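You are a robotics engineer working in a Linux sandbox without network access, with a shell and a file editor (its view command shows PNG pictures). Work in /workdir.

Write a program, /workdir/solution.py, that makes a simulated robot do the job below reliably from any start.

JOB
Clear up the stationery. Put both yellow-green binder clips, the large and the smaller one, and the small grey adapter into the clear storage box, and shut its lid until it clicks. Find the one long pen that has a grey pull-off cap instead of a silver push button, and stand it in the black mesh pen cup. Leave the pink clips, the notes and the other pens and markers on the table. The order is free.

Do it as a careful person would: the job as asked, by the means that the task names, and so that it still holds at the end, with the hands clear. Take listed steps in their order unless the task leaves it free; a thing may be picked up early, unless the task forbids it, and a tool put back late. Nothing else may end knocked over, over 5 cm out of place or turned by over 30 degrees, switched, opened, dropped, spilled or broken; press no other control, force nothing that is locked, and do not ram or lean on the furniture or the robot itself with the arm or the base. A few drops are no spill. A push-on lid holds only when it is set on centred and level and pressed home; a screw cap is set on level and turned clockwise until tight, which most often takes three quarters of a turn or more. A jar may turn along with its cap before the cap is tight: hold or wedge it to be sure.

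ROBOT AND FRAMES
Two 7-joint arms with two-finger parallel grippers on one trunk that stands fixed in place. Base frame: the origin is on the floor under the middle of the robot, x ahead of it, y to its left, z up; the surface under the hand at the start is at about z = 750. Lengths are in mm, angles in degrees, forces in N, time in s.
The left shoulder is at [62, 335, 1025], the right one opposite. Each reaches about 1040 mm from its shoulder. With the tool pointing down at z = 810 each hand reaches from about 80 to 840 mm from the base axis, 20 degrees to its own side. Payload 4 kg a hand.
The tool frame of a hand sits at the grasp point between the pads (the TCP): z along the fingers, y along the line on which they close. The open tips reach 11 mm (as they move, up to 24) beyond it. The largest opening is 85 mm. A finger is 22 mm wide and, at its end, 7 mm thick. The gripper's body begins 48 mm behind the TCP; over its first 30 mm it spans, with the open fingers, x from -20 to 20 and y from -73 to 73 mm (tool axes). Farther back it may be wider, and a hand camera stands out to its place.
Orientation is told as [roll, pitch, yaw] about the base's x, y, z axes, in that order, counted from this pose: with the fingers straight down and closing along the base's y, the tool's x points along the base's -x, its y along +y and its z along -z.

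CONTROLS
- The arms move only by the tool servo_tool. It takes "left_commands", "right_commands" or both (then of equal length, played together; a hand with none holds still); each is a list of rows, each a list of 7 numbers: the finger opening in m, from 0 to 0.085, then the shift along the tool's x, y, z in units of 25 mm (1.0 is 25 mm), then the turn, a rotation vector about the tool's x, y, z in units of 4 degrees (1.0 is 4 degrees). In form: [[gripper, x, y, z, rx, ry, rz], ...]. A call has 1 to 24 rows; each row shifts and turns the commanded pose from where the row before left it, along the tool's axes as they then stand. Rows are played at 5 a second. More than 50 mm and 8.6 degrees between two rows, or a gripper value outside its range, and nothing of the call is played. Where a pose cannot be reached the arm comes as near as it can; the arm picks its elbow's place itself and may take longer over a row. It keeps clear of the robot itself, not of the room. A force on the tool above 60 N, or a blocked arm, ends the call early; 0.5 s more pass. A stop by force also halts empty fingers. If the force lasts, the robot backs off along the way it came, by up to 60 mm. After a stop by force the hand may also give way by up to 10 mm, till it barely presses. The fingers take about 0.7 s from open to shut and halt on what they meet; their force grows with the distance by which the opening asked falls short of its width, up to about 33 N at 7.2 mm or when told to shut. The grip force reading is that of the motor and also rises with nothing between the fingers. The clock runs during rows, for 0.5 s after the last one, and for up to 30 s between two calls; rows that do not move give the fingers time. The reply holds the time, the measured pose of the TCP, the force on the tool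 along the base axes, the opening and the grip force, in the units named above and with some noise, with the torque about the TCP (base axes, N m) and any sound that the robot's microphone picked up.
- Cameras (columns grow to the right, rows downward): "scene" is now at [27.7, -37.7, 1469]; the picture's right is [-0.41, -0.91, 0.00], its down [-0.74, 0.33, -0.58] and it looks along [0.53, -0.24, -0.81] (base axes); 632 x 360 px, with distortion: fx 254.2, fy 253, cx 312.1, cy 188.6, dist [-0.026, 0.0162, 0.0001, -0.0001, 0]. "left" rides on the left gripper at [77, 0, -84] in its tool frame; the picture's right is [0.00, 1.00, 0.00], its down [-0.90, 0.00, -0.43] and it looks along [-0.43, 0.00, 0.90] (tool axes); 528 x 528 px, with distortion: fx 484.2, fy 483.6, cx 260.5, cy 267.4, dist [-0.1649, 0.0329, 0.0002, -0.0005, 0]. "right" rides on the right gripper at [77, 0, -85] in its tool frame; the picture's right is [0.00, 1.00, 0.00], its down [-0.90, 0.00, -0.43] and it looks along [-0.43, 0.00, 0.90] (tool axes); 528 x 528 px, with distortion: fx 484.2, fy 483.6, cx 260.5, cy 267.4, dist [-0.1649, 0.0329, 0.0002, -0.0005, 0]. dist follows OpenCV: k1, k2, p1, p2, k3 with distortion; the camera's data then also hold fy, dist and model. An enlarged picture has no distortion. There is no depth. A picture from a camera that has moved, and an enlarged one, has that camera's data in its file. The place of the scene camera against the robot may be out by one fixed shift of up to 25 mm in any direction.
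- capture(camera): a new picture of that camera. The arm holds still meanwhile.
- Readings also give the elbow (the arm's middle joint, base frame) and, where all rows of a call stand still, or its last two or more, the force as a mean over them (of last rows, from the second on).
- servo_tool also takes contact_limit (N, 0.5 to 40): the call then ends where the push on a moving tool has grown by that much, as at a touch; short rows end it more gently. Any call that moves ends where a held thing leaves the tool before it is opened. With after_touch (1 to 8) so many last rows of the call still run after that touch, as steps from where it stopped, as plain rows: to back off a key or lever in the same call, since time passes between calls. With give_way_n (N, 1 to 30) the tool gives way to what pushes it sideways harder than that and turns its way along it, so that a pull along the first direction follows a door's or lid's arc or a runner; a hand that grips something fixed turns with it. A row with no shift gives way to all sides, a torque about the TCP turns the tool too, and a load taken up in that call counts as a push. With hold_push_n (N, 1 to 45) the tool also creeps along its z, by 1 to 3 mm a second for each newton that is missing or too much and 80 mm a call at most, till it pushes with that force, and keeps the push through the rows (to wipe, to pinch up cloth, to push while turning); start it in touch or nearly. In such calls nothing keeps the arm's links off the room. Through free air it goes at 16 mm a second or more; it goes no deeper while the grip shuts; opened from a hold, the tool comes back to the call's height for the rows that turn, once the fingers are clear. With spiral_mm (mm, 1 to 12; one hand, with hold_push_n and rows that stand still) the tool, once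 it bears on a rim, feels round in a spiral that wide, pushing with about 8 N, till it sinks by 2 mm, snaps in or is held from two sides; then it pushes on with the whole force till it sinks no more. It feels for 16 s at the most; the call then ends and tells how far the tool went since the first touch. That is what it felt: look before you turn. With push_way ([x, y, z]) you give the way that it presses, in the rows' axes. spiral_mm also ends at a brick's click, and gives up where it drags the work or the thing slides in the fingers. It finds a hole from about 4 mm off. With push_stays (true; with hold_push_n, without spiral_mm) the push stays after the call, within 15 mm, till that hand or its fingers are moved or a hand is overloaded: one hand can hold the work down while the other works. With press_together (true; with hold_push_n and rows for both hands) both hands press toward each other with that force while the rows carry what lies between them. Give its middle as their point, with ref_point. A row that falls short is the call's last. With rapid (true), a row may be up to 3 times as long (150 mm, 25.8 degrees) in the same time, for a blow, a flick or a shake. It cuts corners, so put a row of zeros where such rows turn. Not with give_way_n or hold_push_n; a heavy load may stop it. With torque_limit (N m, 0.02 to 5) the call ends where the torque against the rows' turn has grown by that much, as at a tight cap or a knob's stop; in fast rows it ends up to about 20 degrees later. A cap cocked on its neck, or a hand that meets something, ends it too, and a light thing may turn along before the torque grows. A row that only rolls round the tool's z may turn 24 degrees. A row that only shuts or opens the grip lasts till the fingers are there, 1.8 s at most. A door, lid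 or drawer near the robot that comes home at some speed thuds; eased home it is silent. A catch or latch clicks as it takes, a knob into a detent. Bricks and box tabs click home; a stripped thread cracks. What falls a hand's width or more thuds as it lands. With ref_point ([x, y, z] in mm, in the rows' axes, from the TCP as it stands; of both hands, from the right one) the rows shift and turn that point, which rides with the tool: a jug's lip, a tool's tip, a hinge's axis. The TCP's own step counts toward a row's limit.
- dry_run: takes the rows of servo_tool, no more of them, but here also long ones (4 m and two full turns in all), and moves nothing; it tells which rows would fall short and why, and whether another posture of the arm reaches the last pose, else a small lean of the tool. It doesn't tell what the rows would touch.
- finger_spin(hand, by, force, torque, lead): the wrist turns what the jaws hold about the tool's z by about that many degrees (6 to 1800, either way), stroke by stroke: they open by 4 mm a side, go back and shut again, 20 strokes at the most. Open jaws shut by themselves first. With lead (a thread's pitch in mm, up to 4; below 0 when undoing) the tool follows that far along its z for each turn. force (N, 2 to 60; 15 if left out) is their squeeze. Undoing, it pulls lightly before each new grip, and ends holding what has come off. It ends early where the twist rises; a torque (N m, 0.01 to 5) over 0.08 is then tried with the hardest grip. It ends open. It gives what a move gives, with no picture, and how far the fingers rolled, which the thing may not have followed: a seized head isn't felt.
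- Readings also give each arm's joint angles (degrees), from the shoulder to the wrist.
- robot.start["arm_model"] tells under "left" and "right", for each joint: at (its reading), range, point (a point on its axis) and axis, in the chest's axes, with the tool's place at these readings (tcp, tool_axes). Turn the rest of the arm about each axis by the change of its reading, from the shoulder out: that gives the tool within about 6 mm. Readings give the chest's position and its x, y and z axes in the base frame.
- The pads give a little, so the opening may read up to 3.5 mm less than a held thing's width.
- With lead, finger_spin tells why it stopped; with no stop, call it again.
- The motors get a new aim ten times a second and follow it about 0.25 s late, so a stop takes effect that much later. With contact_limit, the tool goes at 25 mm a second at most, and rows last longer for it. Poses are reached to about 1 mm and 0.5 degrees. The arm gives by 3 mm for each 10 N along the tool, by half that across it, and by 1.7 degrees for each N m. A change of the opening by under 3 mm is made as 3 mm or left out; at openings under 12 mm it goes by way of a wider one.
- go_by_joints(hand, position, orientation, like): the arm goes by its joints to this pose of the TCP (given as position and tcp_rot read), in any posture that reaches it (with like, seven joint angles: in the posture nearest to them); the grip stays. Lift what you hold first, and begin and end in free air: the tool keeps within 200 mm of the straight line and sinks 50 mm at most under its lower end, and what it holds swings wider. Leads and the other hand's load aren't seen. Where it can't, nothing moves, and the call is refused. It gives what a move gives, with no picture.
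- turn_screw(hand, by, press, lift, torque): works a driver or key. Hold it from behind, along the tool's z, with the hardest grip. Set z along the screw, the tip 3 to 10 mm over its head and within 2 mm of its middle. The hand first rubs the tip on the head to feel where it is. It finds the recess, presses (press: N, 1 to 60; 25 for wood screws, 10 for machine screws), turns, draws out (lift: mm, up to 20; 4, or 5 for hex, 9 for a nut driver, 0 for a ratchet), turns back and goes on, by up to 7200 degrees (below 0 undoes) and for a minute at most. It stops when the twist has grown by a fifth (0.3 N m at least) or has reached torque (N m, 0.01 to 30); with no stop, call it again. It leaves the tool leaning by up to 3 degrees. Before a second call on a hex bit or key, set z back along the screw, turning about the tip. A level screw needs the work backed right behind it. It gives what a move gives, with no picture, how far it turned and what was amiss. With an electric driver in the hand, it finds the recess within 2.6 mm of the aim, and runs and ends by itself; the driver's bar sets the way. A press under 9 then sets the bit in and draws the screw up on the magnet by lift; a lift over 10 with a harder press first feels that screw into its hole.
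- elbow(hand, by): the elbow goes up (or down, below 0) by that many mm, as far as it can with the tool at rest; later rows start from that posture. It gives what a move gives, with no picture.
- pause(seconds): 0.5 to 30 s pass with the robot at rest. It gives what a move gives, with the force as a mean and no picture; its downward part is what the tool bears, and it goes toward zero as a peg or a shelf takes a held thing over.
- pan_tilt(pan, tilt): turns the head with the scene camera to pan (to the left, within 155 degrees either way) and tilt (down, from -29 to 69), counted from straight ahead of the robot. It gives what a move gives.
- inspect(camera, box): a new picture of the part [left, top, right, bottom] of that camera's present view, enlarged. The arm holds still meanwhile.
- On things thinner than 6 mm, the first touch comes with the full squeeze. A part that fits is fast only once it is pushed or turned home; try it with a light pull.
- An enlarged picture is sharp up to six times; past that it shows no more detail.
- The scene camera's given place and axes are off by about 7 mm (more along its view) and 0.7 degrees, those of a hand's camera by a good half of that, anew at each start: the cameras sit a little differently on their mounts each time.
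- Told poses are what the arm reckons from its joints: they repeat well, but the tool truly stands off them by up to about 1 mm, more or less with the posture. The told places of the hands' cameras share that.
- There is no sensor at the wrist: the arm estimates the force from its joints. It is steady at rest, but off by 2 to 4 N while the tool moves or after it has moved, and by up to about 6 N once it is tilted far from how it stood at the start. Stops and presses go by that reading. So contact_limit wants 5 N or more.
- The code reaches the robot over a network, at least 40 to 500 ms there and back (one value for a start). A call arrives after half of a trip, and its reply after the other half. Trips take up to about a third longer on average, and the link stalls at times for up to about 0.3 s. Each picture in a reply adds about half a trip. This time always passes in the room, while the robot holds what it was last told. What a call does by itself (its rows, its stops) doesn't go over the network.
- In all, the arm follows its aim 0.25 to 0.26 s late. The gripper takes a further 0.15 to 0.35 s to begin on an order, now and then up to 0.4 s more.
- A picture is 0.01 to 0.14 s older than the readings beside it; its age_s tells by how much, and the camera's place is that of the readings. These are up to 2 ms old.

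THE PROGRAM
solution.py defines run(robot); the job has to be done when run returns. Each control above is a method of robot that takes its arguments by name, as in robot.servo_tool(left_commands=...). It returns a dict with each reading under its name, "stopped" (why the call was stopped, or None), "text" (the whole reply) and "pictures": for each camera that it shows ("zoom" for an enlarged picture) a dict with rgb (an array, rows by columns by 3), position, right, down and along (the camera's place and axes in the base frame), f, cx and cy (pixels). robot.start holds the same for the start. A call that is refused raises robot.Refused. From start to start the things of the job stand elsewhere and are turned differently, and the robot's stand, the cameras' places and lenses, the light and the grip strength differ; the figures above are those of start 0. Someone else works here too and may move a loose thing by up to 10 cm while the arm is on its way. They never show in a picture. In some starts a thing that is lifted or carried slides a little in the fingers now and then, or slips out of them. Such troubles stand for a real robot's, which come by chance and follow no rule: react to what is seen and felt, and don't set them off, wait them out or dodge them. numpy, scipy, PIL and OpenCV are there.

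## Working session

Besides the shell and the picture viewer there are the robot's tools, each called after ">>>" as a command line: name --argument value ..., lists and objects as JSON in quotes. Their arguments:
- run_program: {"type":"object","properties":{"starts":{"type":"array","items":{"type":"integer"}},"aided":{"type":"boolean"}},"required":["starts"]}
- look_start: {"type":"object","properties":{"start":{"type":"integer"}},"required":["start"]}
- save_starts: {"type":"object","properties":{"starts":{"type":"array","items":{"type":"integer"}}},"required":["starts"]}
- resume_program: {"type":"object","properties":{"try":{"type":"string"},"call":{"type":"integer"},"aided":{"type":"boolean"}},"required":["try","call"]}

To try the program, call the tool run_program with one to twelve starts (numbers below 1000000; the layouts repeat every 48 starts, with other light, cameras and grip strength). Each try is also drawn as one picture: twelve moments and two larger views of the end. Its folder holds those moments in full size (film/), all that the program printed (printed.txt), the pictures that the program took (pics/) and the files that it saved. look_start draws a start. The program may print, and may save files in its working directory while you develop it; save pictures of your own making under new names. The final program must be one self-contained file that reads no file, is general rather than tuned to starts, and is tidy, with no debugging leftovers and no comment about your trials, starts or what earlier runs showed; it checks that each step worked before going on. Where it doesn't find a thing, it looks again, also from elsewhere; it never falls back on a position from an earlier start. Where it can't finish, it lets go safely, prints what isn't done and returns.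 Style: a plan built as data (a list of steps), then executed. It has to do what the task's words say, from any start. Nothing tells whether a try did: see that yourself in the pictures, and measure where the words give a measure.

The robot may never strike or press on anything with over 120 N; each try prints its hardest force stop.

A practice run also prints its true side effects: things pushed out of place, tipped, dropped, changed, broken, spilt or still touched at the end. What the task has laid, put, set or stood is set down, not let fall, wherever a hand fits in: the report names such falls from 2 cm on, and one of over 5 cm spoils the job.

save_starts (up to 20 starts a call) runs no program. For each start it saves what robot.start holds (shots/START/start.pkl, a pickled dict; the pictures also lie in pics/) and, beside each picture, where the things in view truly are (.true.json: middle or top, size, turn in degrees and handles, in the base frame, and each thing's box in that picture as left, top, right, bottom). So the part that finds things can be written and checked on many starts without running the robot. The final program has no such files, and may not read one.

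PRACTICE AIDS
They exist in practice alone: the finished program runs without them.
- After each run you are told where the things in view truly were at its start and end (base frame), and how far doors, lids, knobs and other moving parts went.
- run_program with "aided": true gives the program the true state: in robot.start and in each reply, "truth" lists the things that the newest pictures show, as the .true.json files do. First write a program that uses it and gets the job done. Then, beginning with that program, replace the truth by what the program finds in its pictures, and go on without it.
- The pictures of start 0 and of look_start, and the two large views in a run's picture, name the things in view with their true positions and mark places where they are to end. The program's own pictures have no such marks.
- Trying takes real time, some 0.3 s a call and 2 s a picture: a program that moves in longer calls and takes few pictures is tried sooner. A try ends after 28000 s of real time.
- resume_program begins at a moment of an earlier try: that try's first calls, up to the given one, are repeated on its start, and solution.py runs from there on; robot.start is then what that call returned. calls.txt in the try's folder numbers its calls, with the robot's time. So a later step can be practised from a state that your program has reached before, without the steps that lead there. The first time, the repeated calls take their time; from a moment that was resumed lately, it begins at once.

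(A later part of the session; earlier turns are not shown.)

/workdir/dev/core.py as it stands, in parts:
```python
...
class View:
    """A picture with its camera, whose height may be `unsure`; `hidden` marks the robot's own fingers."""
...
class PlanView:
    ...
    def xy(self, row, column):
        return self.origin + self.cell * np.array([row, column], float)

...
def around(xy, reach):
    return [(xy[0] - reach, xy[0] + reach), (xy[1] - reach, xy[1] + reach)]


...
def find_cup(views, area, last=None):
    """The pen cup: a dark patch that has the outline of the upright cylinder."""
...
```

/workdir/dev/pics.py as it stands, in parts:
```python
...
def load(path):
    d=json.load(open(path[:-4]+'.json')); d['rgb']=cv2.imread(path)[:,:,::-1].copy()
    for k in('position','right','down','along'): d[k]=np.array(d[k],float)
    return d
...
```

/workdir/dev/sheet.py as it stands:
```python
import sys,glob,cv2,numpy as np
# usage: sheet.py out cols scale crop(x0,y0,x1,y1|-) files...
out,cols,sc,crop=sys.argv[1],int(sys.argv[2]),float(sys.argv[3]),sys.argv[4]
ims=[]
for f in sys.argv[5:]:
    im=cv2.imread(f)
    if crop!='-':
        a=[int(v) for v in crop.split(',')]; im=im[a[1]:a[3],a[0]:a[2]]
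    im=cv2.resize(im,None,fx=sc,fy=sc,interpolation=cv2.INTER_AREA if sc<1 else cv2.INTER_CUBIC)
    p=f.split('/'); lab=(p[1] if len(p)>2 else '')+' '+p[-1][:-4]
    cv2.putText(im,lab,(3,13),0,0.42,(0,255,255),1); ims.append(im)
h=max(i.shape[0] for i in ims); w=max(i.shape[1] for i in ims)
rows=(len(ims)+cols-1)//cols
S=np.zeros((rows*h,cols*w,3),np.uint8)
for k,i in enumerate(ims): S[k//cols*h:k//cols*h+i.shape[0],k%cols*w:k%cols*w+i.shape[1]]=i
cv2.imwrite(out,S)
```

>>> run_program --starts '[184,214,178,189,144,145,146,147,148,149,150,151]'

```text
start 184: the program ran to its end; ended at 377 s after 188 calls; force stops 0; side effects: none; picture: runs/028_start184/film.png
truly, at the start (base frame, mm): large binder clip middle [669.0, 87.0, 754.0], turned 140.0 degrees; storage box middle [759.0, -101.0, 798.0], turned -161.0 degrees; medium binder clip middle [534.0, 132.0, 753.0], turned -22.0 degrees; adapter middle [585.0, -101.0, 756.0], turned -88.0 degrees; storage box lid middle [622.0, -148.0, 827.0], turned to 182.3 degrees (shut 0.0, open 182.0); capped pen middle [520.0, -185.0, 755.0], turned 0.0 degrees; pen cup middle [482.0, 474.0, 799.0], turned -140.0 degrees; medium green clip jaw middle [535.0, 131.0, 756.0], turned to -0.0 degrees (shut 0.0, open 36.0); pen cap middle [521.0, -129.0, 755.0], turned 0.0 degrees; upper medium green clip handle middle [555.0, 123.0, 754.0], turned to -0.0 degrees (shut 0.0, open 163.0)
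truly, at the end (base frame, mm): storage box middle [763.0, -97.0, 798.0], turned -159.0 degrees; adapter middle [738.0, -80.0, 759.0], turned -157.0 degrees; storage box lid middle [765.0, -96.0, 855.0], turned to -0.0 degrees (shut 0.0, open 182.0); capped pen middle [481.0, 467.0, 819.0], turned -97.0 degrees; pen cup middle [482.0, 474.0, 799.0], turned -140.0 degrees; pen cap middle [481.0, 466.0, 875.0], turned -97.0 degrees
truly, parts that move: storage box lid turns from 0 (shut) to 182 (open) degrees: 182.3 at the start, -0 to 182.3 on the way, -0 at the end; medium green clip jaw turns from 0 (shut) to 36 (open) degrees: -0 at the start, -0 to -0 on the way, -0 at the end; upper medium green clip handle turns from 0 (shut) to 163 (open) degrees: -0 at the start, -0 to -0 on the way, -0 at the end; large green clip jaw turns from 0 (shut) to 36 (open) degrees: -0 at the start, -0 to -0 on the way, -0 at the end; upper large green clip handle turns from 0 (shut) to 162 (open) degrees: -0 at the start, -0 to -0 on the way, -0 at the end; lower large green clip handle turns from 0 (shut) to 162 (open) degrees: -0 at the start, -0 to -0 on the way, -0 at the end; lower medium green clip handle turns from 0 (shut) to 163 (open) degrees: -0 at the start, -0 to -0 on the way, -0 at the end; black pen button slides from 0 (shut) to 7 (open) mm: -0 at the start, -0 to -0 on the way, -0 at the end
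Done.

start 214: the program ran to its end; ended at 336 s after 172 calls; force stops 0; side effects: none; picture: runs/028_start214/film.png
truly, at the start (base frame, mm): large binder clip middle [732.0, 21.0, 754.0], turned -138.0 degrees; storage box middle [829.0, -188.0, 798.0], turned 4.0 degrees; medium binder clip middle [365.0, 76.0, 753.0], turned 37.0 degrees; adapter middle [358.0, -74.0, 756.0], turned 136.0 degrees; storage box lid middle [974.0, -178.0, 827.0], turned to 182.3 degrees (shut 0.0, open 182.0); capped pen middle [470.0, -235.0, 755.0], turned 0.0 degrees; pen cup middle [551.0, 299.0, 799.0], turned 2.0 degrees; medium green clip jaw middle [365.0, 77.0, 756.0], turned to -0.0 degrees (shut 0.0, open 36.0); upper medium green clip handle middle [383.0, 90.0, 754.0], turned to -0.0 degrees (shut 0.0, open 163.0); pen cap middle [471.0, -179.0, 755.0], turned 0.0 degrees
truly, at the end (base frame, mm): storage box middle [829.0, -192.0, 798.0], turned 24.0 degrees; adapter middle [790.0, -146.0, 759.0], turned -157.0 degrees; storage box lid middle [827.0, -193.0, 855.0], turned to -0.0 degrees (shut 0.0, open 182.0); capped pen middle [555.0, 296.0, 819.0], turned -26.0 degrees; pen cup middle [551.0, 299.0, 799.0], turned 2.0 degrees; pen cap middle [557.0, 296.0, 875.0], turned -26.0 degrees; phone middle [640.0, -432.0, 754.0], turned 84.0 degrees
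truly, parts that move: storage box lid turns from 0 (shut) to 182 (open) degrees: 182.3 at the start, -0 to 182.3 on the way, -0 at the end; medium green clip jaw turns from 0 (shut) to 36 (open) degrees: -0 at the start, -0 to -0 on the way, -0 at the end; upper medium green clip handle turns from 0 (shut) to 163 (open) degrees: -0 at the start, -0 to -0 on the way, -0 at the end; upper large green clip handle turns from 0 (shut) to 162 (open) degrees: -0 at the start, -0 to -0 on the way, -0 at the end; lower large green clip handle turns from 0 (shut) to 162 (open) degrees: -0 at the start, -0 to -0 on the way, -0 at the end; large green clip jaw turns from 0 (shut) to 36 (open) degrees: -0 at the start, -0 to -0 on the way, -0 at the end; small pink clip jaw turns from 0 (shut) to 36 (open) degrees: -0 at the start, -0 to -0 on the way, -0 at the end; upper small pink clip handle turns from 0 (shut) to 165 (open) degrees: -0 at the start, -0 to -0 on the way, -0 at the end
Done.

start 178: the program ran to its end; ended at 368 s after 199 calls; force stops 0; side effects: none; picture: runs/028_start178/film.png
truly, at the start (base frame, mm): large binder clip middle [427.0, 148.0, 754.0], turned 66.0 degrees; storage box middle [828.0, -220.0, 798.0], turned -42.0 degrees; medium binder clip middle [567.0, -213.0, 753.0], turned 105.0 degrees; adapter middle [476.0, -189.0, 756.0], turned -87.0 degrees; storage box lid middle [935.0, -318.0, 827.0], turned to 182.3 degrees (shut 0.0, open 182.0); capped pen middle [520.0, -235.0, 755.0], turned 0.0 degrees; pen cup middle [512.0, 127.0, 799.0], turned 12.0 degrees; large green clip jaw middle [428.0, 150.0, 758.0], turned to -0.0 degrees (shut 0.0, open 36.0); upper large green clip handle middle [440.0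, 176.0, 754.0], turned to -0.0 degrees (shut 0.0, open 162.0); lower large green clip handle middle [440.0, 176.0, 752.0], turned to -0.0 degrees (shut 0.0, open 162.0)
truly, at the end (base frame, mm): storage box middle [830.0, -217.0, 798.0], turned -41.0 degrees; adapter middle [851.0, -155.0, 759.0], turned -43.0 degrees; storage box lid middle [828.0, -216.0, 855.0], turned to -0.0 degrees (shut 0.0, open 182.0); capped pen middle [513.0, 130.0, 819.0], turned -45.0 degrees; pen cup middle [512.0, 127.0, 799.0], turned 12.0 degrees; phone middle [690.0, -432.0, 754.0], turned 84.0 degrees
truly, parts that move: storage box lid turns from 0 (shut) to 182 (open) degrees: 182.3 at the start, -0 to 182.3 on the way, -0 at the end; large green clip jaw turns from 0 (shut) to 36 (open) degrees: -0 at the start, -0 to -0 on the way, -0 at the end; upper large green clip handle turns from 0 (shut) to 162 (open) degrees: -0 at the start, -0 to -0 on the way, -0 at the end; lower large green clip handle turns from 0 (shut) to 162 (open) degrees: -0 at the start, -0 to -0 on the way, -0 at the end; medium green clip jaw turns from 0 (shut) to 36 (open) degrees: -0 at the start, -0 to -0 on the way, -0 at the end; upper medium green clip handle turns from 0 (shut) to 163 (open) degrees: -0 at the start, -0 to -0 on the way, -0 at the end; lower medium green clip handle turns from 0 (shut) to 163 (open) degrees: -0 at the start, -0 to -0 on the way, -0 at the end; black pen button slides from 0 (shut) to 7 (open) mm: -0 at the start, -0 to -0 on the way, -0 at the end
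Done.

start 189: the program ran to its end; ended at 303 s after 159 calls; force stops 0; side effects: none; picture: runs/028_start189/film.png
truly, at the start (base frame, mm): large binder clip middle [417.0, 146.0, 754.0], turned -9.0 degrees; storage box middle [636.0, -185.0, 798.0], turned 164.0 degrees; medium binder clip middle [400.0, -83.0, 753.0], turned 137.0 degrees; adapter middle [624.0, 14.0, 756.0], turned 32.0 degrees; storage box lid middle [496.0, -145.0, 827.0], turned to 182.3 degrees (shut 0.0, open 182.0); capped pen middle [470.0, -235.0, 755.0], turned 0.0 degrees; pen cup middle [548.0, 345.0, 799.0], turned 163.0 degrees; large green clip jaw middle [419.0, 146.0, 758.0], turned to -0.0 degrees (shut 0.0, open 36.0); upper large green clip handle middle [447.0, 142.0, 754.0], turned to -0.0 degrees (shut 0.0, open 162.0); lower large green clip handle middle [447.0, 142.0, 752.0], turned to -0.0 degrees (shut 0.0, open 162.0); black pen button middle [622.0, 78.0, 756.0], slid to -0.0 (shut 0.0, open 7.0); upper medium green clip handle middle [383.0, -67.0, 754.0], turned to -0.0 degrees (shut 0.0, open 163.0); lower medium green clip handle middle [383.0, -67.0, 751.0], turned to -0.0 degrees (shut 0.0, open 163.0); medium green clip jaw middle [399.0, -82.0, 756.0], turned to -0.0 degrees (shut 0.0, open 36.0); memo note middle [657.0, 93.0, 750.0], its own corners [[638.0, 43.0, 750.0], [708.0, 74.0, 750.0], [677.0, 143.0, 750.0], [607.0, 113.0, 750.0]], 100% lying open; memo note middle [646.0, 195.0, 750.0], its own corners [[678.0, 152.0, 750.0], [690.0, 227.0, 750.0], [614.0, 239.0, 750.0], [603.0, 164.0, 750.0]], 100% lying open
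truly, at the end (base frame, mm): large binder clip middle [613.0, -207.0, 757.0], turned 0.0 degrees; storage box middle [636.0, -187.0, 798.0], turned 165.0 degrees; adapter middle [663.0, -221.0, 761.0], turned -16.0 degrees; storage box lid middle [639.0, -188.0, 855.0], turned to -0.0 degrees (shut 0.0, open 182.0); capped pen middle [550.0, 345.0, 819.0], turned -17.0 degrees; pen cup middle [548.0, 345.0, 799.0], turned 163.0 degrees; pen cap middle [552.0, 345.0, 875.0], turned -17.0 degrees; phone middle [640.0, -432.0, 754.0], turned 84.0 degrees
truly, parts that move: storage box lid turns from 0 (shut) to 182 (open) degrees: 182.3 at the start, -0 to 182.3 on the way, -0 at the end; large green clip jaw turns from 0 (shut) to 36 (open) degrees: -0 at the start, -0 to -0 on the way, -0 at the end; upper large green clip handle turns from 0 (shut) to 162 (open) degrees: -0 at the start, -0 to -0 on the way, -0 at the end; lower large green clip handle turns from 0 (shut) to 162 (open) degrees: -0 at the start, -0 to -0 on the way, -0 at the end; black pen button slides from 0 (shut) to 7 (open) mm: -0 at the start, -0 to -0 on the way, -0 at the end; upper medium green clip handle turns from 0 (shut) to 163 (open) degrees: -0 at the start, -0 to -0 on the way, -0 at the end; lower medium green clip handle turns from 0 (shut) to 163 (open) degrees: -0 at the start, -0 to -0 on the way, -0 at the end; medium green clip jaw turns from 0 (shut) to 36 (open) degrees: -0 at the start, -0 to -0 on the way, -0 at the end
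Done.

start 144: the program ran to its end; ended at 296 s after 174 calls; force stops 0; side effects: none; picture: runs/028_start144/film.png
truly, at the start (base frame, mm): large binder clip middle [332.0, -43.0, 754.0], turned 98.0 degrees; storage box middle [717.0, -109.0, 798.0], turned 41.0 degrees; medium binder clip middle [421.0, -16.0, 753.0], turned -85.0 degrees; adapter middle [294.0, -317.0, 756.0], turned -141.0 degrees; storage box lid middle [826.0, -14.0, 827.0], turned to 182.3 degrees (shut 0.0, open 182.0); capped pen middle [420.0, -185.0, 755.0], turned 0.0 degrees; pen cup middle [317.0, 80.0, 799.0], turned -150.0 degrees; black pen button middle [572.0, 128.0, 756.0], slid to -0.0 (shut 0.0, open 7.0); medium green clip jaw middle [421.0, -17.0, 756.0], turned to -0.0 degrees (shut 0.0, open 36.0); memo note middle [607.0, 143.0, 750.0], its own corners [[588.0, 93.0, 750.0], [658.0, 124.0, 750.0], [627.0, 193.0, 750.0], [557.0, 163.0, 750.0]], 100% lying open; upper medium green clip handle middle [423.0, -40.0, 754.0], turned to -0.0 degrees (shut 0.0, open 163.0); memo note middle [596.0, 245.0, 750.0], its own corners [[628.0, 202.0, 750.0], [640.0, 277.0, 750.0], [564.0, 289.0, 750.0], [553.0, 214.0, 750.0]], 100% lying open; upper large green clip handle middle [327.0, -13.0, 754.0], turned to -0.0 degrees (shut 0.0, open 162.0); lower medium green clip handle middle [423.0, -40.0, 751.0], turned to -0.0 degrees (shut 0.0, open 163.0); gel pen middle [638.0, 158.0, 755.0], turned 113.0 degrees; pen cap middle [421.0, -129.0, 755.0], turned 0.0 degrees
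truly, at the end (base frame, mm): storage box middle [717.0, -112.0, 798.0], turned 41.0 degrees; medium binder clip middle [421.0, -16.0, 753.0], turned -85.0 degrees; adapter middle [748.0, -111.0, 759.0], turned -107.0 degrees; storage box lid middle [716.0, -113.0, 855.0], turned to -0.0 degrees (shut 0.0, open 182.0); capped pen middle [365.0, 28.0, 819.0], turned -156.0 degrees; pen cup middle [365.0, 26.0, 799.0], turned -150.0 degrees; phone middle [590.0, -382.0, 754.0], turned 84.0 degrees; black pen refill middle [610.0, 331.0, 753.0], slid to -0.0 (shut 0.0, open 7.0)
truly, parts that move: storage box lid turns from 0 (shut) to 182 (open) degrees: 182.3 at the start, -0 to 182.3 on the way, -0 at the end; black pen button slides from 0 (shut) to 7 (open) mm: -0 at the start, -0 to -0 on the way, -0 at the end; medium green clip jaw turns from 0 (shut) to 36 (open) degrees: -0 at the start, -0 to -0 on the way, -0 at the end; upper medium green clip handle turns from 0 (shut) to 163 (open) degrees: -0 at the start, -0 to -0 on the way, -0 at the end; upper large green clip handle turns from 0 (shut) to 162 (open) degrees: -0 at the start, -0 to -0 on the way, -0 at the end; lower medium green clip handle turns from 0 (shut) to 163 (open) degrees: -0 at the start, -0 to -0 on the way, -0 at the end; large green clip jaw turns from 0 (shut) to 36 (open) degrees: -0 at the start, -0 to -0 on the way, -0 at the end; black pen refill slides from 0 (shut) to 7 (open) mm: -0 at the start, -0 to -0 on the way, -0 at the end
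put the other yellow-green clip into the box: the right arm stopped on its way (stopped in row 2 (right hand): the force on the tool changed by as much as was asked; the commanded pose now lies on the row's line, as far along as the tool got)
put the other yellow-green clip into the box: the right arm stopped on its way (stopped in row 2 (right hand): the force on the tool changed by as much as was asked; the commanded pose now lies on the row's line, as far along as the tool got)
put the other yellow-green clip into the box: the right arm stopped on its way (stopped in row 2 (right hand): the force on the tool changed by as much as was asked; the commanded pose now lies on the row's line, as far along as the tool got)
put the other yellow-green clip into the box: the right arm stopped on its way (stopped in row 2 (right hand): the force on the tool changed by as much as was asked; the commanded pose now lies on the row's line, as far along as the tool got)
put the other yellow-green clip into the box: the right arm stopped on its way (stopped in row 2 (right hand): the force on the tool changed by as much as was asked; the commanded pose now lies on the row's line, as far along as the tool got)
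put the other yellow-green clip into the box: the right arm stopped on its way (stopped in row 2 (right hand): the force on the tool changed by as much as was asked; the commanded pose now lies on the row's line, as far along as the tool got)
Not done: put the other yellow-green clip into the box

start 145: the program ran to its end; ended at 303 s after 154 calls; force stops 0; side effects: none; picture: runs/028_start145/film.png
truly, at the start (base frame, mm): large binder clip middle [400.0, 199.0, 754.0], turned -53.0 degrees; storage box middle [637.0, -93.0, 798.0], turned 114.0 degrees; medium binder clip middle [404.0, -237.0, 753.0], turned -78.0 degrees; adapter middle [331.0, -32.0, 756.0], turned 22.0 degrees; storage box lid middle [577.0, 39.0, 827.0], turned to 182.3 degrees (shut 0.0, open 182.0); capped pen middle [470.0, -235.0, 755.0], turned 0.0 degrees; pen cup middle [388.0, 101.0, 799.0], turned 84.0 degrees; medium green clip jaw middle [404.0, -238.0, 756.0], turned to -0.0 degrees (shut 0.0, open 36.0); upper medium green clip handle middle [409.0, -260.0, 754.0], turned to -0.0 degrees (shut 0.0, open 163.0); large green clip jaw middle [401.0, 198.0, 758.0], turned to -0.0 degrees (shut 0.0, open 36.0); lower medium green clip handle middle [409.0, -260.0, 751.0], turned to -0.0 degrees (shut 0.0, open 163.0); upper large green clip handle middle [418.0, 175.0, 754.0], turned to -0.0 degrees (shut 0.0, open 162.0); lower large green clip handle middle [418.0, 176.0, 752.0], turned to -0.0 degrees (shut 0.0, open 162.0); pen cap middle [471.0, -179.0, 755.0], turned 0.0 degrees
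truly, at the end (base frame, mm): large binder clip middle [650.0, -46.0, 757.0], turned -67.0 degrees; storage box middle [637.0, -94.0, 798.0], turned 114.0 degrees; adapter middle [600.0, -72.0, 759.0], turned 113.0 degrees; storage box lid middle [638.0, -96.0, 855.0], turned to -0.0 degrees (shut 0.0, open 182.0); capped pen middle [375.0, 80.0, 816.0], turned -170.0 degrees; pen cup middle [388.0, 101.0, 799.0], turned 84.0 degrees; phone middle [640.0, -432.0, 754.0], turned 84.0 degrees
truly, parts that move: storage box lid turns from 0 (shut) to 182 (open) degrees: 182.3 at the start, -0 to 182.3 on the way, -0 at the end; medium green clip jaw turns from 0 (shut) to 36 (open) degrees: -0 at the start, -0 to -0 on the way, -0 at the end; upper medium green clip handle turns from 0 (shut) to 163 (open) degrees: -0 at the start, -0 to -0 on the way, -0 at the end; large green clip jaw turns from 0 (shut) to 36 (open) degrees: -0 at the start, -0 to -0 on the way, -0 at the end; lower medium green clip handle turns from 0 (shut) to 163 (open) degrees: -0 at the start, -0 to -0 on the way, -0 at the end; upper large green clip handle turns from 0 (shut) to 162 (open) degrees: -0 at the start, -0 to -0 on the way, -0 at the end; lower large green clip handle turns from 0 (shut) to 162 (open) degrees: -0 at the start, -0 to -0 on the way, -0 at the end; black pen button slides from 0 (shut) to 7 (open) mm: -0 at the start, -0 to -0 on the way, -0 at the end
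Done.

start 146: the program ran to its end; ended at 275 s after 149 calls; force stops 0; side effects: none; picture: runs/028_start146/film.png
truly, at the start (base frame, mm): large binder clip middle [340.0, -4.0, 754.0], turned 117.0 degrees; storage box middle [845.0, -58.0, 798.0], turned -109.0 degrees; medium binder clip middle [488.0, 136.0, 753.0], turned -90.0 degrees; adapter middle [445.0, 55.0, 756.0], turned 31.0 degrees; storage box lid middle [797.0, -196.0, 827.0], turned to 182.3 degrees (shut 0.0, open 182.0); capped pen middle [470.0, -185.0, 755.0], turned 0.0 degrees; pen cup middle [558.0, 455.0, 799.0], turned 47.0 degrees; medium green clip jaw middle [488.0, 135.0, 756.0], turned to -0.0 degrees (shut 0.0, open 36.0); upper medium green clip handle middle [488.0, 112.0, 754.0], turned to -0.0 degrees (shut 0.0, open 163.0); lower medium green clip handle middle [488.0, 112.0, 751.0], turned to -0.0 degrees (shut 0.0, open 163.0); upper large green clip handle middle [326.0, 23.0, 754.0], turned to -0.0 degrees (shut 0.0, open 162.0); large green clip jaw middle [340.0, -3.0, 758.0], turned to -0.0 degrees (shut 0.0, open 36.0); lower large green clip handle middle [326.0, 23.0, 752.0], turned to -0.0 degrees (shut 0.0, open 162.0); black pen button middle [622.0, 128.0, 756.0], slid to -0.0 (shut 0.0, open 7.0); memo note middle [657.0, 143.0, 750.0], its own corners [[638.0, 93.0, 750.0], [708.0, 124.0, 750.0], [677.0, 193.0, 750.0], [607.0, 163.0, 750.0]], 100% lying open; memo note middle [646.0, 245.0, 750.0], its own corners [[678.0, 202.0, 750.0], [690.0, 277.0, 750.0], [614.0, 289.0, 750.0], [603.0, 214.0, 750.0]], 100% lying open
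truly, at the end (base frame, mm): storage box middle [845.0, -57.0, 798.0], turned -110.0 degrees; medium binder clip middle [858.0, -31.0, 756.0], turned 114.0 degrees; adapter middle [911.0, -52.0, 759.0], turned 84.0 degrees; storage box lid middle [846.0, -55.0, 855.0], turned to -0.0 degrees (shut 0.0, open 182.0); capped pen middle [562.0, 456.0, 819.0], turned -95.0 degrees; pen cup middle [558.0, 455.0, 799.0], turned 47.0 degrees; pen cap middle [562.0, 455.0, 875.0], turned -95.0 degrees; phone middle [640.0, -382.0, 754.0], turned 84.0 degrees
truly, parts that move: storage box lid turns from 0 (shut) to 182 (open) degrees: 182.3 at the start, -0 to 182.3 on the way, -0 at the end; medium green clip jaw turns from 0 (shut) to 36 (open) degrees: -0 at the start, -0 to -0 on the way, -0 at the end; upper medium green clip handle turns from 0 (shut) to 163 (open) degrees: -0 at the start, -0 to -0 on the way, -0 at the end; lower medium green clip handle turns from 0 (shut) to 163 (open) degrees: -0 at the start, -0 to -0 on the way, -0 at the end; upper large green clip handle turns from 0 (shut) to 162 (open) degrees: -0 at the start, -0 to -0 on the way, -0 at the end; large green clip jaw turns from 0 (shut) to 36 (open) degrees: -0 at the start, -0 to -0 on the way, -0 at the end; lower large green clip handle turns from 0 (shut) to 162 (open) degrees: -0 at the start, -0 to -0 on the way, -0 at the end; black pen button slides from 0 (shut) to 7 (open) mm: -0 at the start, -0 to -0 on the way, -0 at the end
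Done.

start 147: the program ran to its end; ended at 304 s after 161 calls; force stops 0; side effects: none; picture: runs/028_start147/film.png
truly, at the start (base frame, mm): large binder clip middle [523.0, -72.0, 754.0], turned 160.0 degrees; storage box middle [691.0, -137.0, 798.0], turned -130.0 degrees; medium binder clip middle [427.0, 46.0, 753.0], turned 91.0 degrees; adapter middle [472.0, -174.0, 756.0], turned 68.0 degrees; storage box lid middle [598.0, -249.0, 827.0], turned to 182.3 degrees (shut 0.0, open 182.0); capped pen middle [520.0, -185.0, 755.0], turned 0.0 degrees; pen cup middle [471.0, 435.0, 799.0], turned -64.0 degrees; upper medium green clip handle middle [427.0, 70.0, 754.0], turned to -0.0 degrees (shut 0.0, open 163.0); medium green clip jaw middle [427.0, 47.0, 756.0], turned to -0.0 degrees (shut 0.0, open 36.0); pen cap middle [521.0, -129.0, 755.0], turned 0.0 degrees; upper large green clip handle middle [495.0, -62.0, 754.0], turned to -0.0 degrees (shut 0.0, open 162.0); large green clip jaw middle [522.0, -71.0, 758.0], turned to -0.0 degrees (shut 0.0, open 36.0); lower large green clip handle middle [495.0, -62.0, 752.0], turned to -0.0 degrees (shut 0.0, open 162.0); black pen button middle [672.0, 128.0, 756.0], slid to -0.0 (shut 0.0, open 7.0)
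truly, at the end (base frame, mm): large binder clip middle [669.0, -114.0, 757.0], turned -159.0 degrees; storage box middle [693.0, -135.0, 798.0], turned -130.0 degrees; medium binder clip middle [702.0, -163.0, 756.0], turned 66.0 degrees; adapter middle [741.0, -123.0, 759.0], turned 137.0 degrees; storage box lid middle [694.0, -134.0, 855.0], turned to -0.0 degrees (shut 0.0, open 182.0); capped pen middle [472.0, 434.0, 830.0], turned 137.0 degrees; pen cup middle [471.0, 435.0, 799.0], turned -64.0 degrees; pen cap middle [471.0, 435.0, 774.0], turned 137.0 degrees
truly, parts that move: storage box lid turns from 0 (shut) to 182 (open) degrees: 182.3 at the start, -0 to 182.3 on the way, -0 at the end; upper medium green clip handle turns from 0 (shut) to 163 (open) degrees: -0 at the start, -0 to -0 on the way, -0 at the end; medium green clip jaw turns from 0 (shut) to 36 (open) degrees: -0 at the start, -0 to -0 on the way, -0 at the end; upper large green clip handle turns from 0 (shut) to 162 (open) degrees: -0 at the start, -0 to -0 on the way, -0 at the end; large green clip jaw turns from 0 (shut) to 36 (open) degrees: -0 at the start, -0 to -0 on the way, -0 at the end; lower large green clip handle turns from 0 (shut) to 162 (open) degrees: -0 at the start, -0 to -0 on the way, -0 at the end; black pen button slides from 0 (shut) to 7 (open) mm: -0 at the start, -0 to -0 on the way, -0 at the end; small pink clip jaw turns from 0 (shut) to 36 (open) degrees: -0 at the start, -0 to -0 on the way, -0 at the end
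Done.

start 148: the program ran to its end; ended at 332 s after 153 calls; force stops 0; side effects: none; picture: runs/028_start148/film.png
truly, at the start (base frame, mm): large binder clip middle [497.0, 52.0, 754.0], turned -97.0 degrees; storage box middle [776.0, -176.0, 798.0], turned 93.0 degrees; medium binder clip middle [589.0, 49.0, 753.0], turned 2.0 degrees; adapter middle [648.0, -288.0, 756.0], turned -74.0 degrees; storage box lid middle [768.0, -31.0, 827.0], turned to 182.3 degrees (shut 0.0, open 182.0); capped pen middle [520.0, -235.0, 755.0], turned 0.0 degrees; pen cup middle [515.0, 202.0, 799.0], turned 153.0 degrees
truly, at the end (base frame, mm): storage box middle [776.0, -178.0, 798.0], turned 94.0 degrees; adapter middle [780.0, -215.0, 762.0], turned -87.0 degrees; storage box lid middle [777.0, -180.0, 855.0], turned to -0.0 degrees (shut 0.0, open 182.0); capped pen middle [518.0, 195.0, 819.0], turned -37.0 degrees; pen cup middle [515.0, 202.0, 799.0], turned 153.0 degrees; pen cap middle [519.0, 194.0, 875.0], turned -37.0 degrees; phone middle [690.0, -432.0, 754.0], turned 84.0 degrees
truly, parts that move: storage box lid turns from 0 (shut) to 182 (open) degrees: 182.3 at the start, -0 to 182.3 on the way, -0 at the end; large green clip jaw turns from 0 (shut) to 36 (open) degrees: -0 at the start, -0 to -0 on the way, -0 at the end; medium green clip jaw turns from 0 (shut) to 36 (open) degrees: -0 at the start, -0 to -0 on the way, -0 at the end; upper large green clip handle turns from 0 (shut) to 162 (open) degrees: -0 at the start, -0 to -0 on the way, -0 at the end; lower large green clip handle turns from 0 (shut) to 162 (open) degrees: -0 at the start, -0 to -0 on the way, -0 at the end; upper medium green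 clip handle turns from 0 (shut) to 163 (open) degrees: -0 at the start, -0 to -0 on the way, -0 at the end; lower medium green clip handle turns from 0 (shut) to 163 (open) degrees: -0 at the start, -0 to -0 on the way, -0 at the end; black pen button slides from 0 (shut) to 7 (open) mm: -0 at the start, -0 to -0 on the way, -0 at the end
Done.

start 149: the program ran to its end; ended at 349 s after 170 calls; force stops 0; side effects: none; picture: runs/028_start149/film.png
truly, at the start (base frame, mm): large binder clip middle [542.0, 139.0, 754.0], turned -76.0 degrees; storage box middle [834.0, -176.0, 798.0], turned 67.0 degrees; medium binder clip middle [647.0, 157.0, 753.0], turned -82.0 degrees; adapter middle [375.0, -186.0, 756.0], turned -46.0 degrees; storage box lid middle [892.0, -43.0, 827.0], turned to 182.3 degrees (shut 0.0, open 182.0); capped pen middle [520.0, -185.0, 755.0], turned 0.0 degrees; pen cup middle [589.0, 421.0, 799.0], turned 42.0 degrees; large green clip jaw middle [542.0, 137.0, 758.0], turned to -0.0 degrees (shut 0.0, open 36.0); upper large green clip handle middle [549.0, 109.0, 754.0], turned to -0.0 degrees (shut 0.0, open 162.0); lower large green clip handle middle [549.0, 110.0, 752.0], turned to -0.0 degrees (shut 0.0, open 162.0); pen cap middle [521.0, -129.0, 755.0], turned 0.0 degrees; medium green clip jaw middle [647.0, 156.0, 756.0], turned to -0.0 degrees (shut 0.0, open 36.0); upper medium green clip handle middle [650.0, 133.0, 754.0], turned to -0.0 degrees (shut 0.0, open 163.0); lower medium green clip handle middle [650.0, 134.0, 751.0], turned to -0.0 degrees (shut 0.0, open 163.0); black pen button middle [672.0, 128.0, 756.0], slid to -0.0 (shut 0.0, open 7.0); memo note middle [696.0,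 245.0, 750.0], its own corners [[728.0, 202.0, 750.0], [740.0, 277.0, 750.0], [664.0, 289.0, 750.0], [653.0, 214.0, 750.0]], 100% lying open
truly, at the end (base frame, mm): storage box middle [835.0, -181.0, 798.0], turned 68.0 degrees; adapter middle [823.0, -210.0, 759.0], turned -99.0 degrees; storage box lid middle [835.0, -183.0, 855.0], turned to -0.0 degrees (shut 0.0, open 182.0); capped pen middle [590.0, 421.0, 819.0], turned 89.0 degrees; pen cup middle [589.0, 421.0, 799.0], turned 42.0 degrees; pen cap middle [590.0, 422.0, 875.0], turned 89.0 degrees
truly, parts that move: storage box lid turns from 0 (shut) to 182 (open) degrees: 182.3 at the start, -0 to 182.3 on the way, -0 at the end; large green clip jaw turns from 0 (shut) to 36 (open) degrees: -0 at the start, -0 to -0 on the way, -0 at the end; upper large green clip handle turns from 0 (shut) to 162 (open) degrees: -0 at the start, -0 to -0 on the way, -0 at the end; lower large green clip handle turns from 0 (shut) to 162 (open) degrees: -0 at the start, -0 to -0 on the way, -0 at the end; medium green clip jaw turns from 0 (shut) to 36 (open) degrees: -0 at the start, -0 to -0 on the way, -0 at the end; upper medium green clip handle turns from 0 (shut) to 163 (open) degrees: -0 at the start, -0 to -0 on the way, -0 at the end; lower medium green clip handle turns from 0 (shut) to 163 (open) degrees: -0 at the start, -0 to -0 on the way, -0 at the end; black pen button slides from 0 (shut) to 7 (open) mm: -0 at the start, -0 to -0 on the way, -0 at the end
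stand the capped pen in the cup: the thing slipped out of the fingers
Done.

start 150: the program ran to its end; ended at 285 s after 155 calls; force stops 0; side effects: none; picture: runs/028_start150/film.png
truly, at the start (base frame, mm): large binder clip middle [397.0, 65.0, 754.0], turned 20.0 degrees; storage box middle [823.0, -123.0, 798.0], turned 38.0 degrees; adapter middle [622.0, -179.0, 756.0], turned 31.0 degrees; storage box lid middle [937.0, -34.0, 827.0], turned to 182.3 degrees (shut 0.0, open 182.0); capped pen middle [470.0, -235.0, 755.0], turned 0.0 degrees; pen cup middle [416.0, 313.0, 799.0], turned -122.0 degrees; upper large green clip handle middle [425.0, 75.0, 754.0], turned to -0.0 degrees (shut 0.0, open 162.0); large green clip jaw middle [398.0, 65.0, 758.0], turned to -0.0 degrees (shut 0.0, open 36.0); lower large green clip handle middle [425.0, 75.0, 752.0], turned to -0.0 degrees (shut 0.0, open 162.0); black pen button middle [622.0, 78.0, 756.0], slid to -0.0 (shut 0.0, open 7.0); memo note middle [657.0, 93.0, 750.0], its own corners [[638.0, 43.0, 750.0], [708.0, 74.0, 750.0], [677.0, 143.0, 750.0], [607.0, 113.0, 750.0]], 100% lying open; memo note middle [646.0, 195.0, 750.0], its own corners [[678.0, 152.0, 750.0], [690.0, 227.0, 750.0], [614.0, 239.0, 750.0], [603.0, 164.0, 750.0]], 100% lying open; upper medium green clip handle middle [347.0, -200.0, 754.0], turned to -0.0 degrees (shut 0.0, open 163.0); medium green clip jaw middle [346.0, -177.0, 756.0], turned to -0.0 degrees (shut 0.0, open 36.0); gel pen middle [688.0, 108.0, 755.0], turned 113.0 degrees; pen cap middle [471.0, -179.0, 755.0], turned 0.0 degrees
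truly, at the end (base frame, mm): storage box middle [825.0, -126.0, 798.0], turned 38.0 degrees; adapter middle [852.0, -102.0, 759.0], turned 39.0 degrees; storage box lid middle [823.0, -127.0, 855.0], turned to -0.0 degrees (shut 0.0, open 182.0); capped pen middle [419.0, 310.0, 819.0], turned -126.0 degrees; pen cup middle [416.0, 313.0, 799.0], turned -122.0 degrees; pen cap middle [419.0, 309.0, 875.0], turned -126.0 degrees; phone middle [640.0, -432.0, 754.0], turned 84.0 degrees
truly, parts that move: storage box lid turns from 0 (shut) to 182 (open) degrees: 182.3 at the start, -0 to 182.3 on the way, -0 at the end; upper large green clip handle turns from 0 (shut) to 162 (open) degrees: -0 at the start, -0 to -0 on the way, -0 at the end; large green clip jaw turns from 0 (shut) to 36 (open) degrees: -0 at the start, -0 to -0 on the way, -0 at the end; lower large green clip handle turns from 0 (shut) to 162 (open) degrees: -0 at the start, -0 to -0 on the way, -0 at the end; black pen button slides from 0 (shut) to 7 (open) mm: -0 at the start, -0 to -0 on the way, -0 at the end; upper medium green clip handle turns from 0 (shut) to 163 (open) degrees: -0 at the start, -0 to -0 on the way, -0 at the end; medium green clip jaw turns from 0 (shut) to 36 (open) degrees: -0 at the start, -0 to -0 on the way, -0 at the end; small pink clip jaw turns from 0 (shut) to 36 (open) degrees: -0 at the start, -0 to -0 on the way, -0 at the end
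Done.

start 151: the program ran to its end; ended at 395 s after 175 calls; force stops 0; side effects: none; picture: runs/028_start151/film.png
truly, at the start (base frame, mm): large binder clip middle [504.0, -162.0, 754.0], turned 97.0 degrees; storage box middle [775.0, -155.0, 798.0], turned 152.0 degrees; adapter middle [495.0, -398.0, 756.0], turned 78.0 degrees; storage box lid middle [646.0, -87.0, 827.0], turned to 182.3 degrees (shut 0.0, open 182.0); capped pen middle [520.0, -285.0, 755.0], turned 0.0 degrees; pen cup middle [485.0, 367.0, 799.0], turned -119.0 degrees; upper medium green clip handle middle [438.0, -279.0, 754.0], turned to -0.0 degrees (shut 0.0, open 163.0); medium green clip jaw middle [446.0, -300.0, 756.0], turned to -0.0 degrees (shut 0.0, open 36.0); lower medium green clip handle middle [438.0, -279.0, 751.0], turned to -0.0 degrees (shut 0.0, open 163.0)
truly, at the end (base frame, mm): storage box middle [777.0, -155.0, 798.0], turned 152.0 degrees; adapter middle [772.0, -120.0, 759.0], turned -28.0 degrees; storage box lid middle [779.0, -156.0, 855.0], turned to -0.0 degrees (shut 0.0, open 182.0); capped pen middle [493.0, 365.0, 819.0], turned -104.0 degrees; pen cup middle [485.0, 367.0, 799.0], turned -119.0 degrees; pen cap middle [492.0, 364.0, 875.0], turned -104.0 degrees; phone middle [690.0, -482.0, 754.0], turned 84.0 degrees
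truly, parts that move: storage box lid turns from 0 (shut) to 182 (open) degrees: 182.3 at the start, -0 to 182.3 on the way, -0 at the end; upper medium green clip handle turns from 0 (shut) to 163 (open) degrees: -0 at the start, -0 to -0 on the way, -0 at the end; medium green clip jaw turns from 0 (shut) to 36 (open) degrees: -0 at the start, -0 to -0 on the way, -0 at the end; lower medium green clip handle turns from 0 (shut) to 163 (open) degrees: -0 at the start, -0 to -0 on the way, -0 at the end; black pen button slides from 0 (shut) to 7 (open) mm: -0 at the start, -0 to -0 on the way, -0 at the end; black pen refill slides from 0 (shut) to 7 (open) mm: -0 at the start, -0 to -0 on the way, -0 at the end; small pink clip jaw turns from 0 (shut) to 36 (open) degrees: -0 at the start, -0 to -0 on the way, -0 at the end; upper small pink clip handle turns from 0 (shut) to 165 (open) degrees: -0 at the start, -0 to -0 on the way, -0 at the end
stand the capped pen in the cup: the thing slipped out of the fingers
Done.
```

View /workdir/runs/028_start144/film.png

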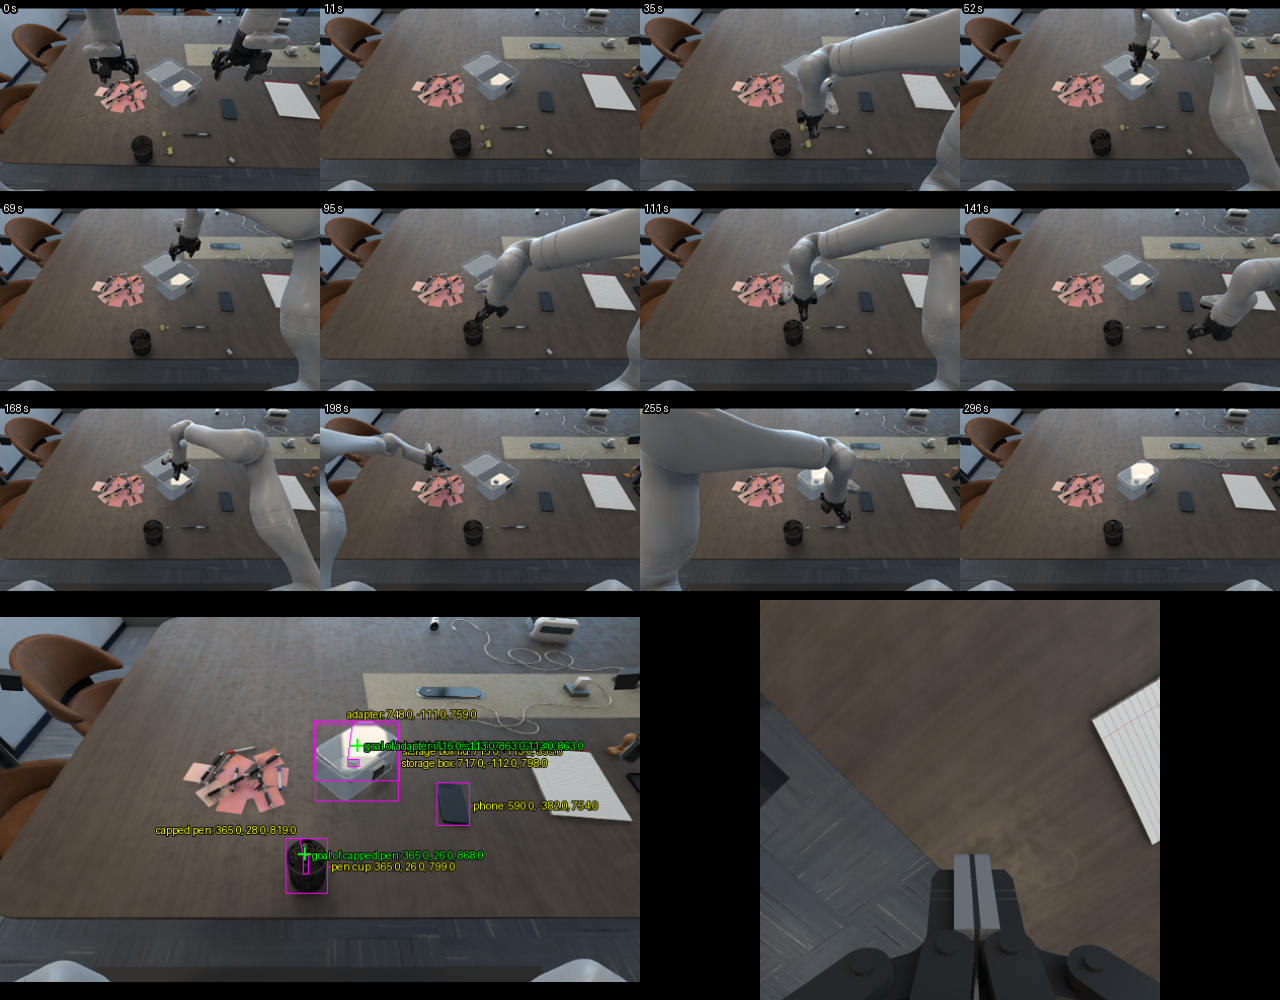

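```bash
cd /workdir && ls runs/028_start144/pics/*.png | xargs -n1 basename | tr '\n' ' '; sed -n 14,85p runs/028_start144/calls.txt | cut -c1-110
```

```text
000_left.png 000_right.png 000_scene.png 008_scene.png 009_zoom.png 010_zoom.png 011_zoom.png 012_zoom.png 013_zoom.png 017_right.png 021_right.png 025_right.png 031_right.png 041_right.png 055_right.png 058_right.png 068_right.png 078_right.png 088_right.png 097_right.png 107_right.png 117_right.png 123_right.png 132_right.png 144_right.png 147_right.png 166_left.png 180_left.png 185_left.png 194_left.png 205_zoom.png 206_zoom.png 207_zoom.png 208_zoom.png 209_zoom.png 14 21.6 s capture
15 23.1 s dry_run
16 26.2 s servo_tool
17 26.3 s capture
18 27.5 s dry_run
19 29.5 s servo_tool
20 29.6 s capture
21 30.4 s dry_run
22 35.5 s servo_tool
23 36.9 s servo_tool
24 39.7 s servo_tool
25 39.9 s capture
26 41.5 s servo_tool
27 43.2 s servo_tool
28 44.8 s servo_tool
29 46.2 s servo_tool
30 47.4 s servo_tool
31 47.8 s dry_run
32 50.5 s servo_tool
33 50.6 s capture
34 51.2 s dry_run
35 52.4 s servo_tool
36 58.1 s servo_tool
37 59.7 s servo_tool
38 61.3 s servo_tool
39 62.5 s servo_tool
40 63.9 s servo_tool
41 64.1 s dry_run
42 69.3 s servo_tool
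43 69.4 s capture
44 70.6 s dry_run
45 73.2 s servo_tool
46 73.3 s capture
47 74.1 s dry_run
48 77.3 s servo_tool
49 78.8 s servo_tool
50 80.7 s servo_tool
51 81.7 s servo_tool
52 81.8 s dry_run
53 84.5 s servo_tool
54 84.6 s capture
55 85.3 s dry_run
56 88.2 s servo_tool
57 89.7 s servo_tool
58 91.5 s servo_tool
59 92.5 s servo_tool
60 92.7 s dry_run
61 95.1 s servo_tool
62 95.2 s capture
63 96.0 s dry_run
64 98.8 s servo_tool
65 100.3 s servo_tool
66 102.1 s servo_tool
67 103.2 s servo_tool
68 103.3 s dry_run
69 105.7 s servo_tool
70 105.8 s capture
71 106.6 s dry_run
72 109.8 s servo_tool
73 111.3 s servo_tool
74 113.1 s servo_tool
75 114.2 s servo_tool
76 114.3 s dry_run
77 116.9 s servo_tool
78 117.0 s capture
79 117.8 s dry_run
80 121.0 s servo_tool
81 122.5 s servo_tool
82 124.3 s servo_tool
83 125.3 s servo_tool
84 125.5 s dry_run
85 128.1 s servo_tool
```

```bash
cd /workdir && P=runs/028_start144/pics; python3 dev/sheet.py viz/s.png 4 0.7 - $P/021_right.png $P/025_right.png $P/031_right.png $P/058_right.png $P/068_right.png $P/078_right.png $P/088_right.png $P/117_right.png; cd dev; cat > t25.py <<'EOF'
import core,glob,sys
from core import *
from pics import load
core.log=lambda *a:None
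for f in sorted(glob.glob('../runs/028_start144/pics/*.png')):
    if 'scene' in f or 'zoom' in f: continue
    v=View(load(f)); c=find_cup([v],around(np.array([340.,55]),190))
    print(f[-13:],c and c.xy.round(1))
EOF
python3 t25.py
```

```text
/000_left.png [323.8  86.1]
000_right.png None
017_right.png None
021_right.png [315.4  76. ]
025_right.png [317.3  76. ]
031_right.png None
041_right.png None
055_right.png None
058_right.png None
068_right.png None
078_right.png [363.4  20. ]
088_right.png None
097_right.png None
107_right.png None
117_right.png None
123_right.png None
132_right.png None
144_right.png None
147_right.png None
/166_left.png None
/180_left.png None
/185_left.png None
/194_left.png [357.2  31.1]
```

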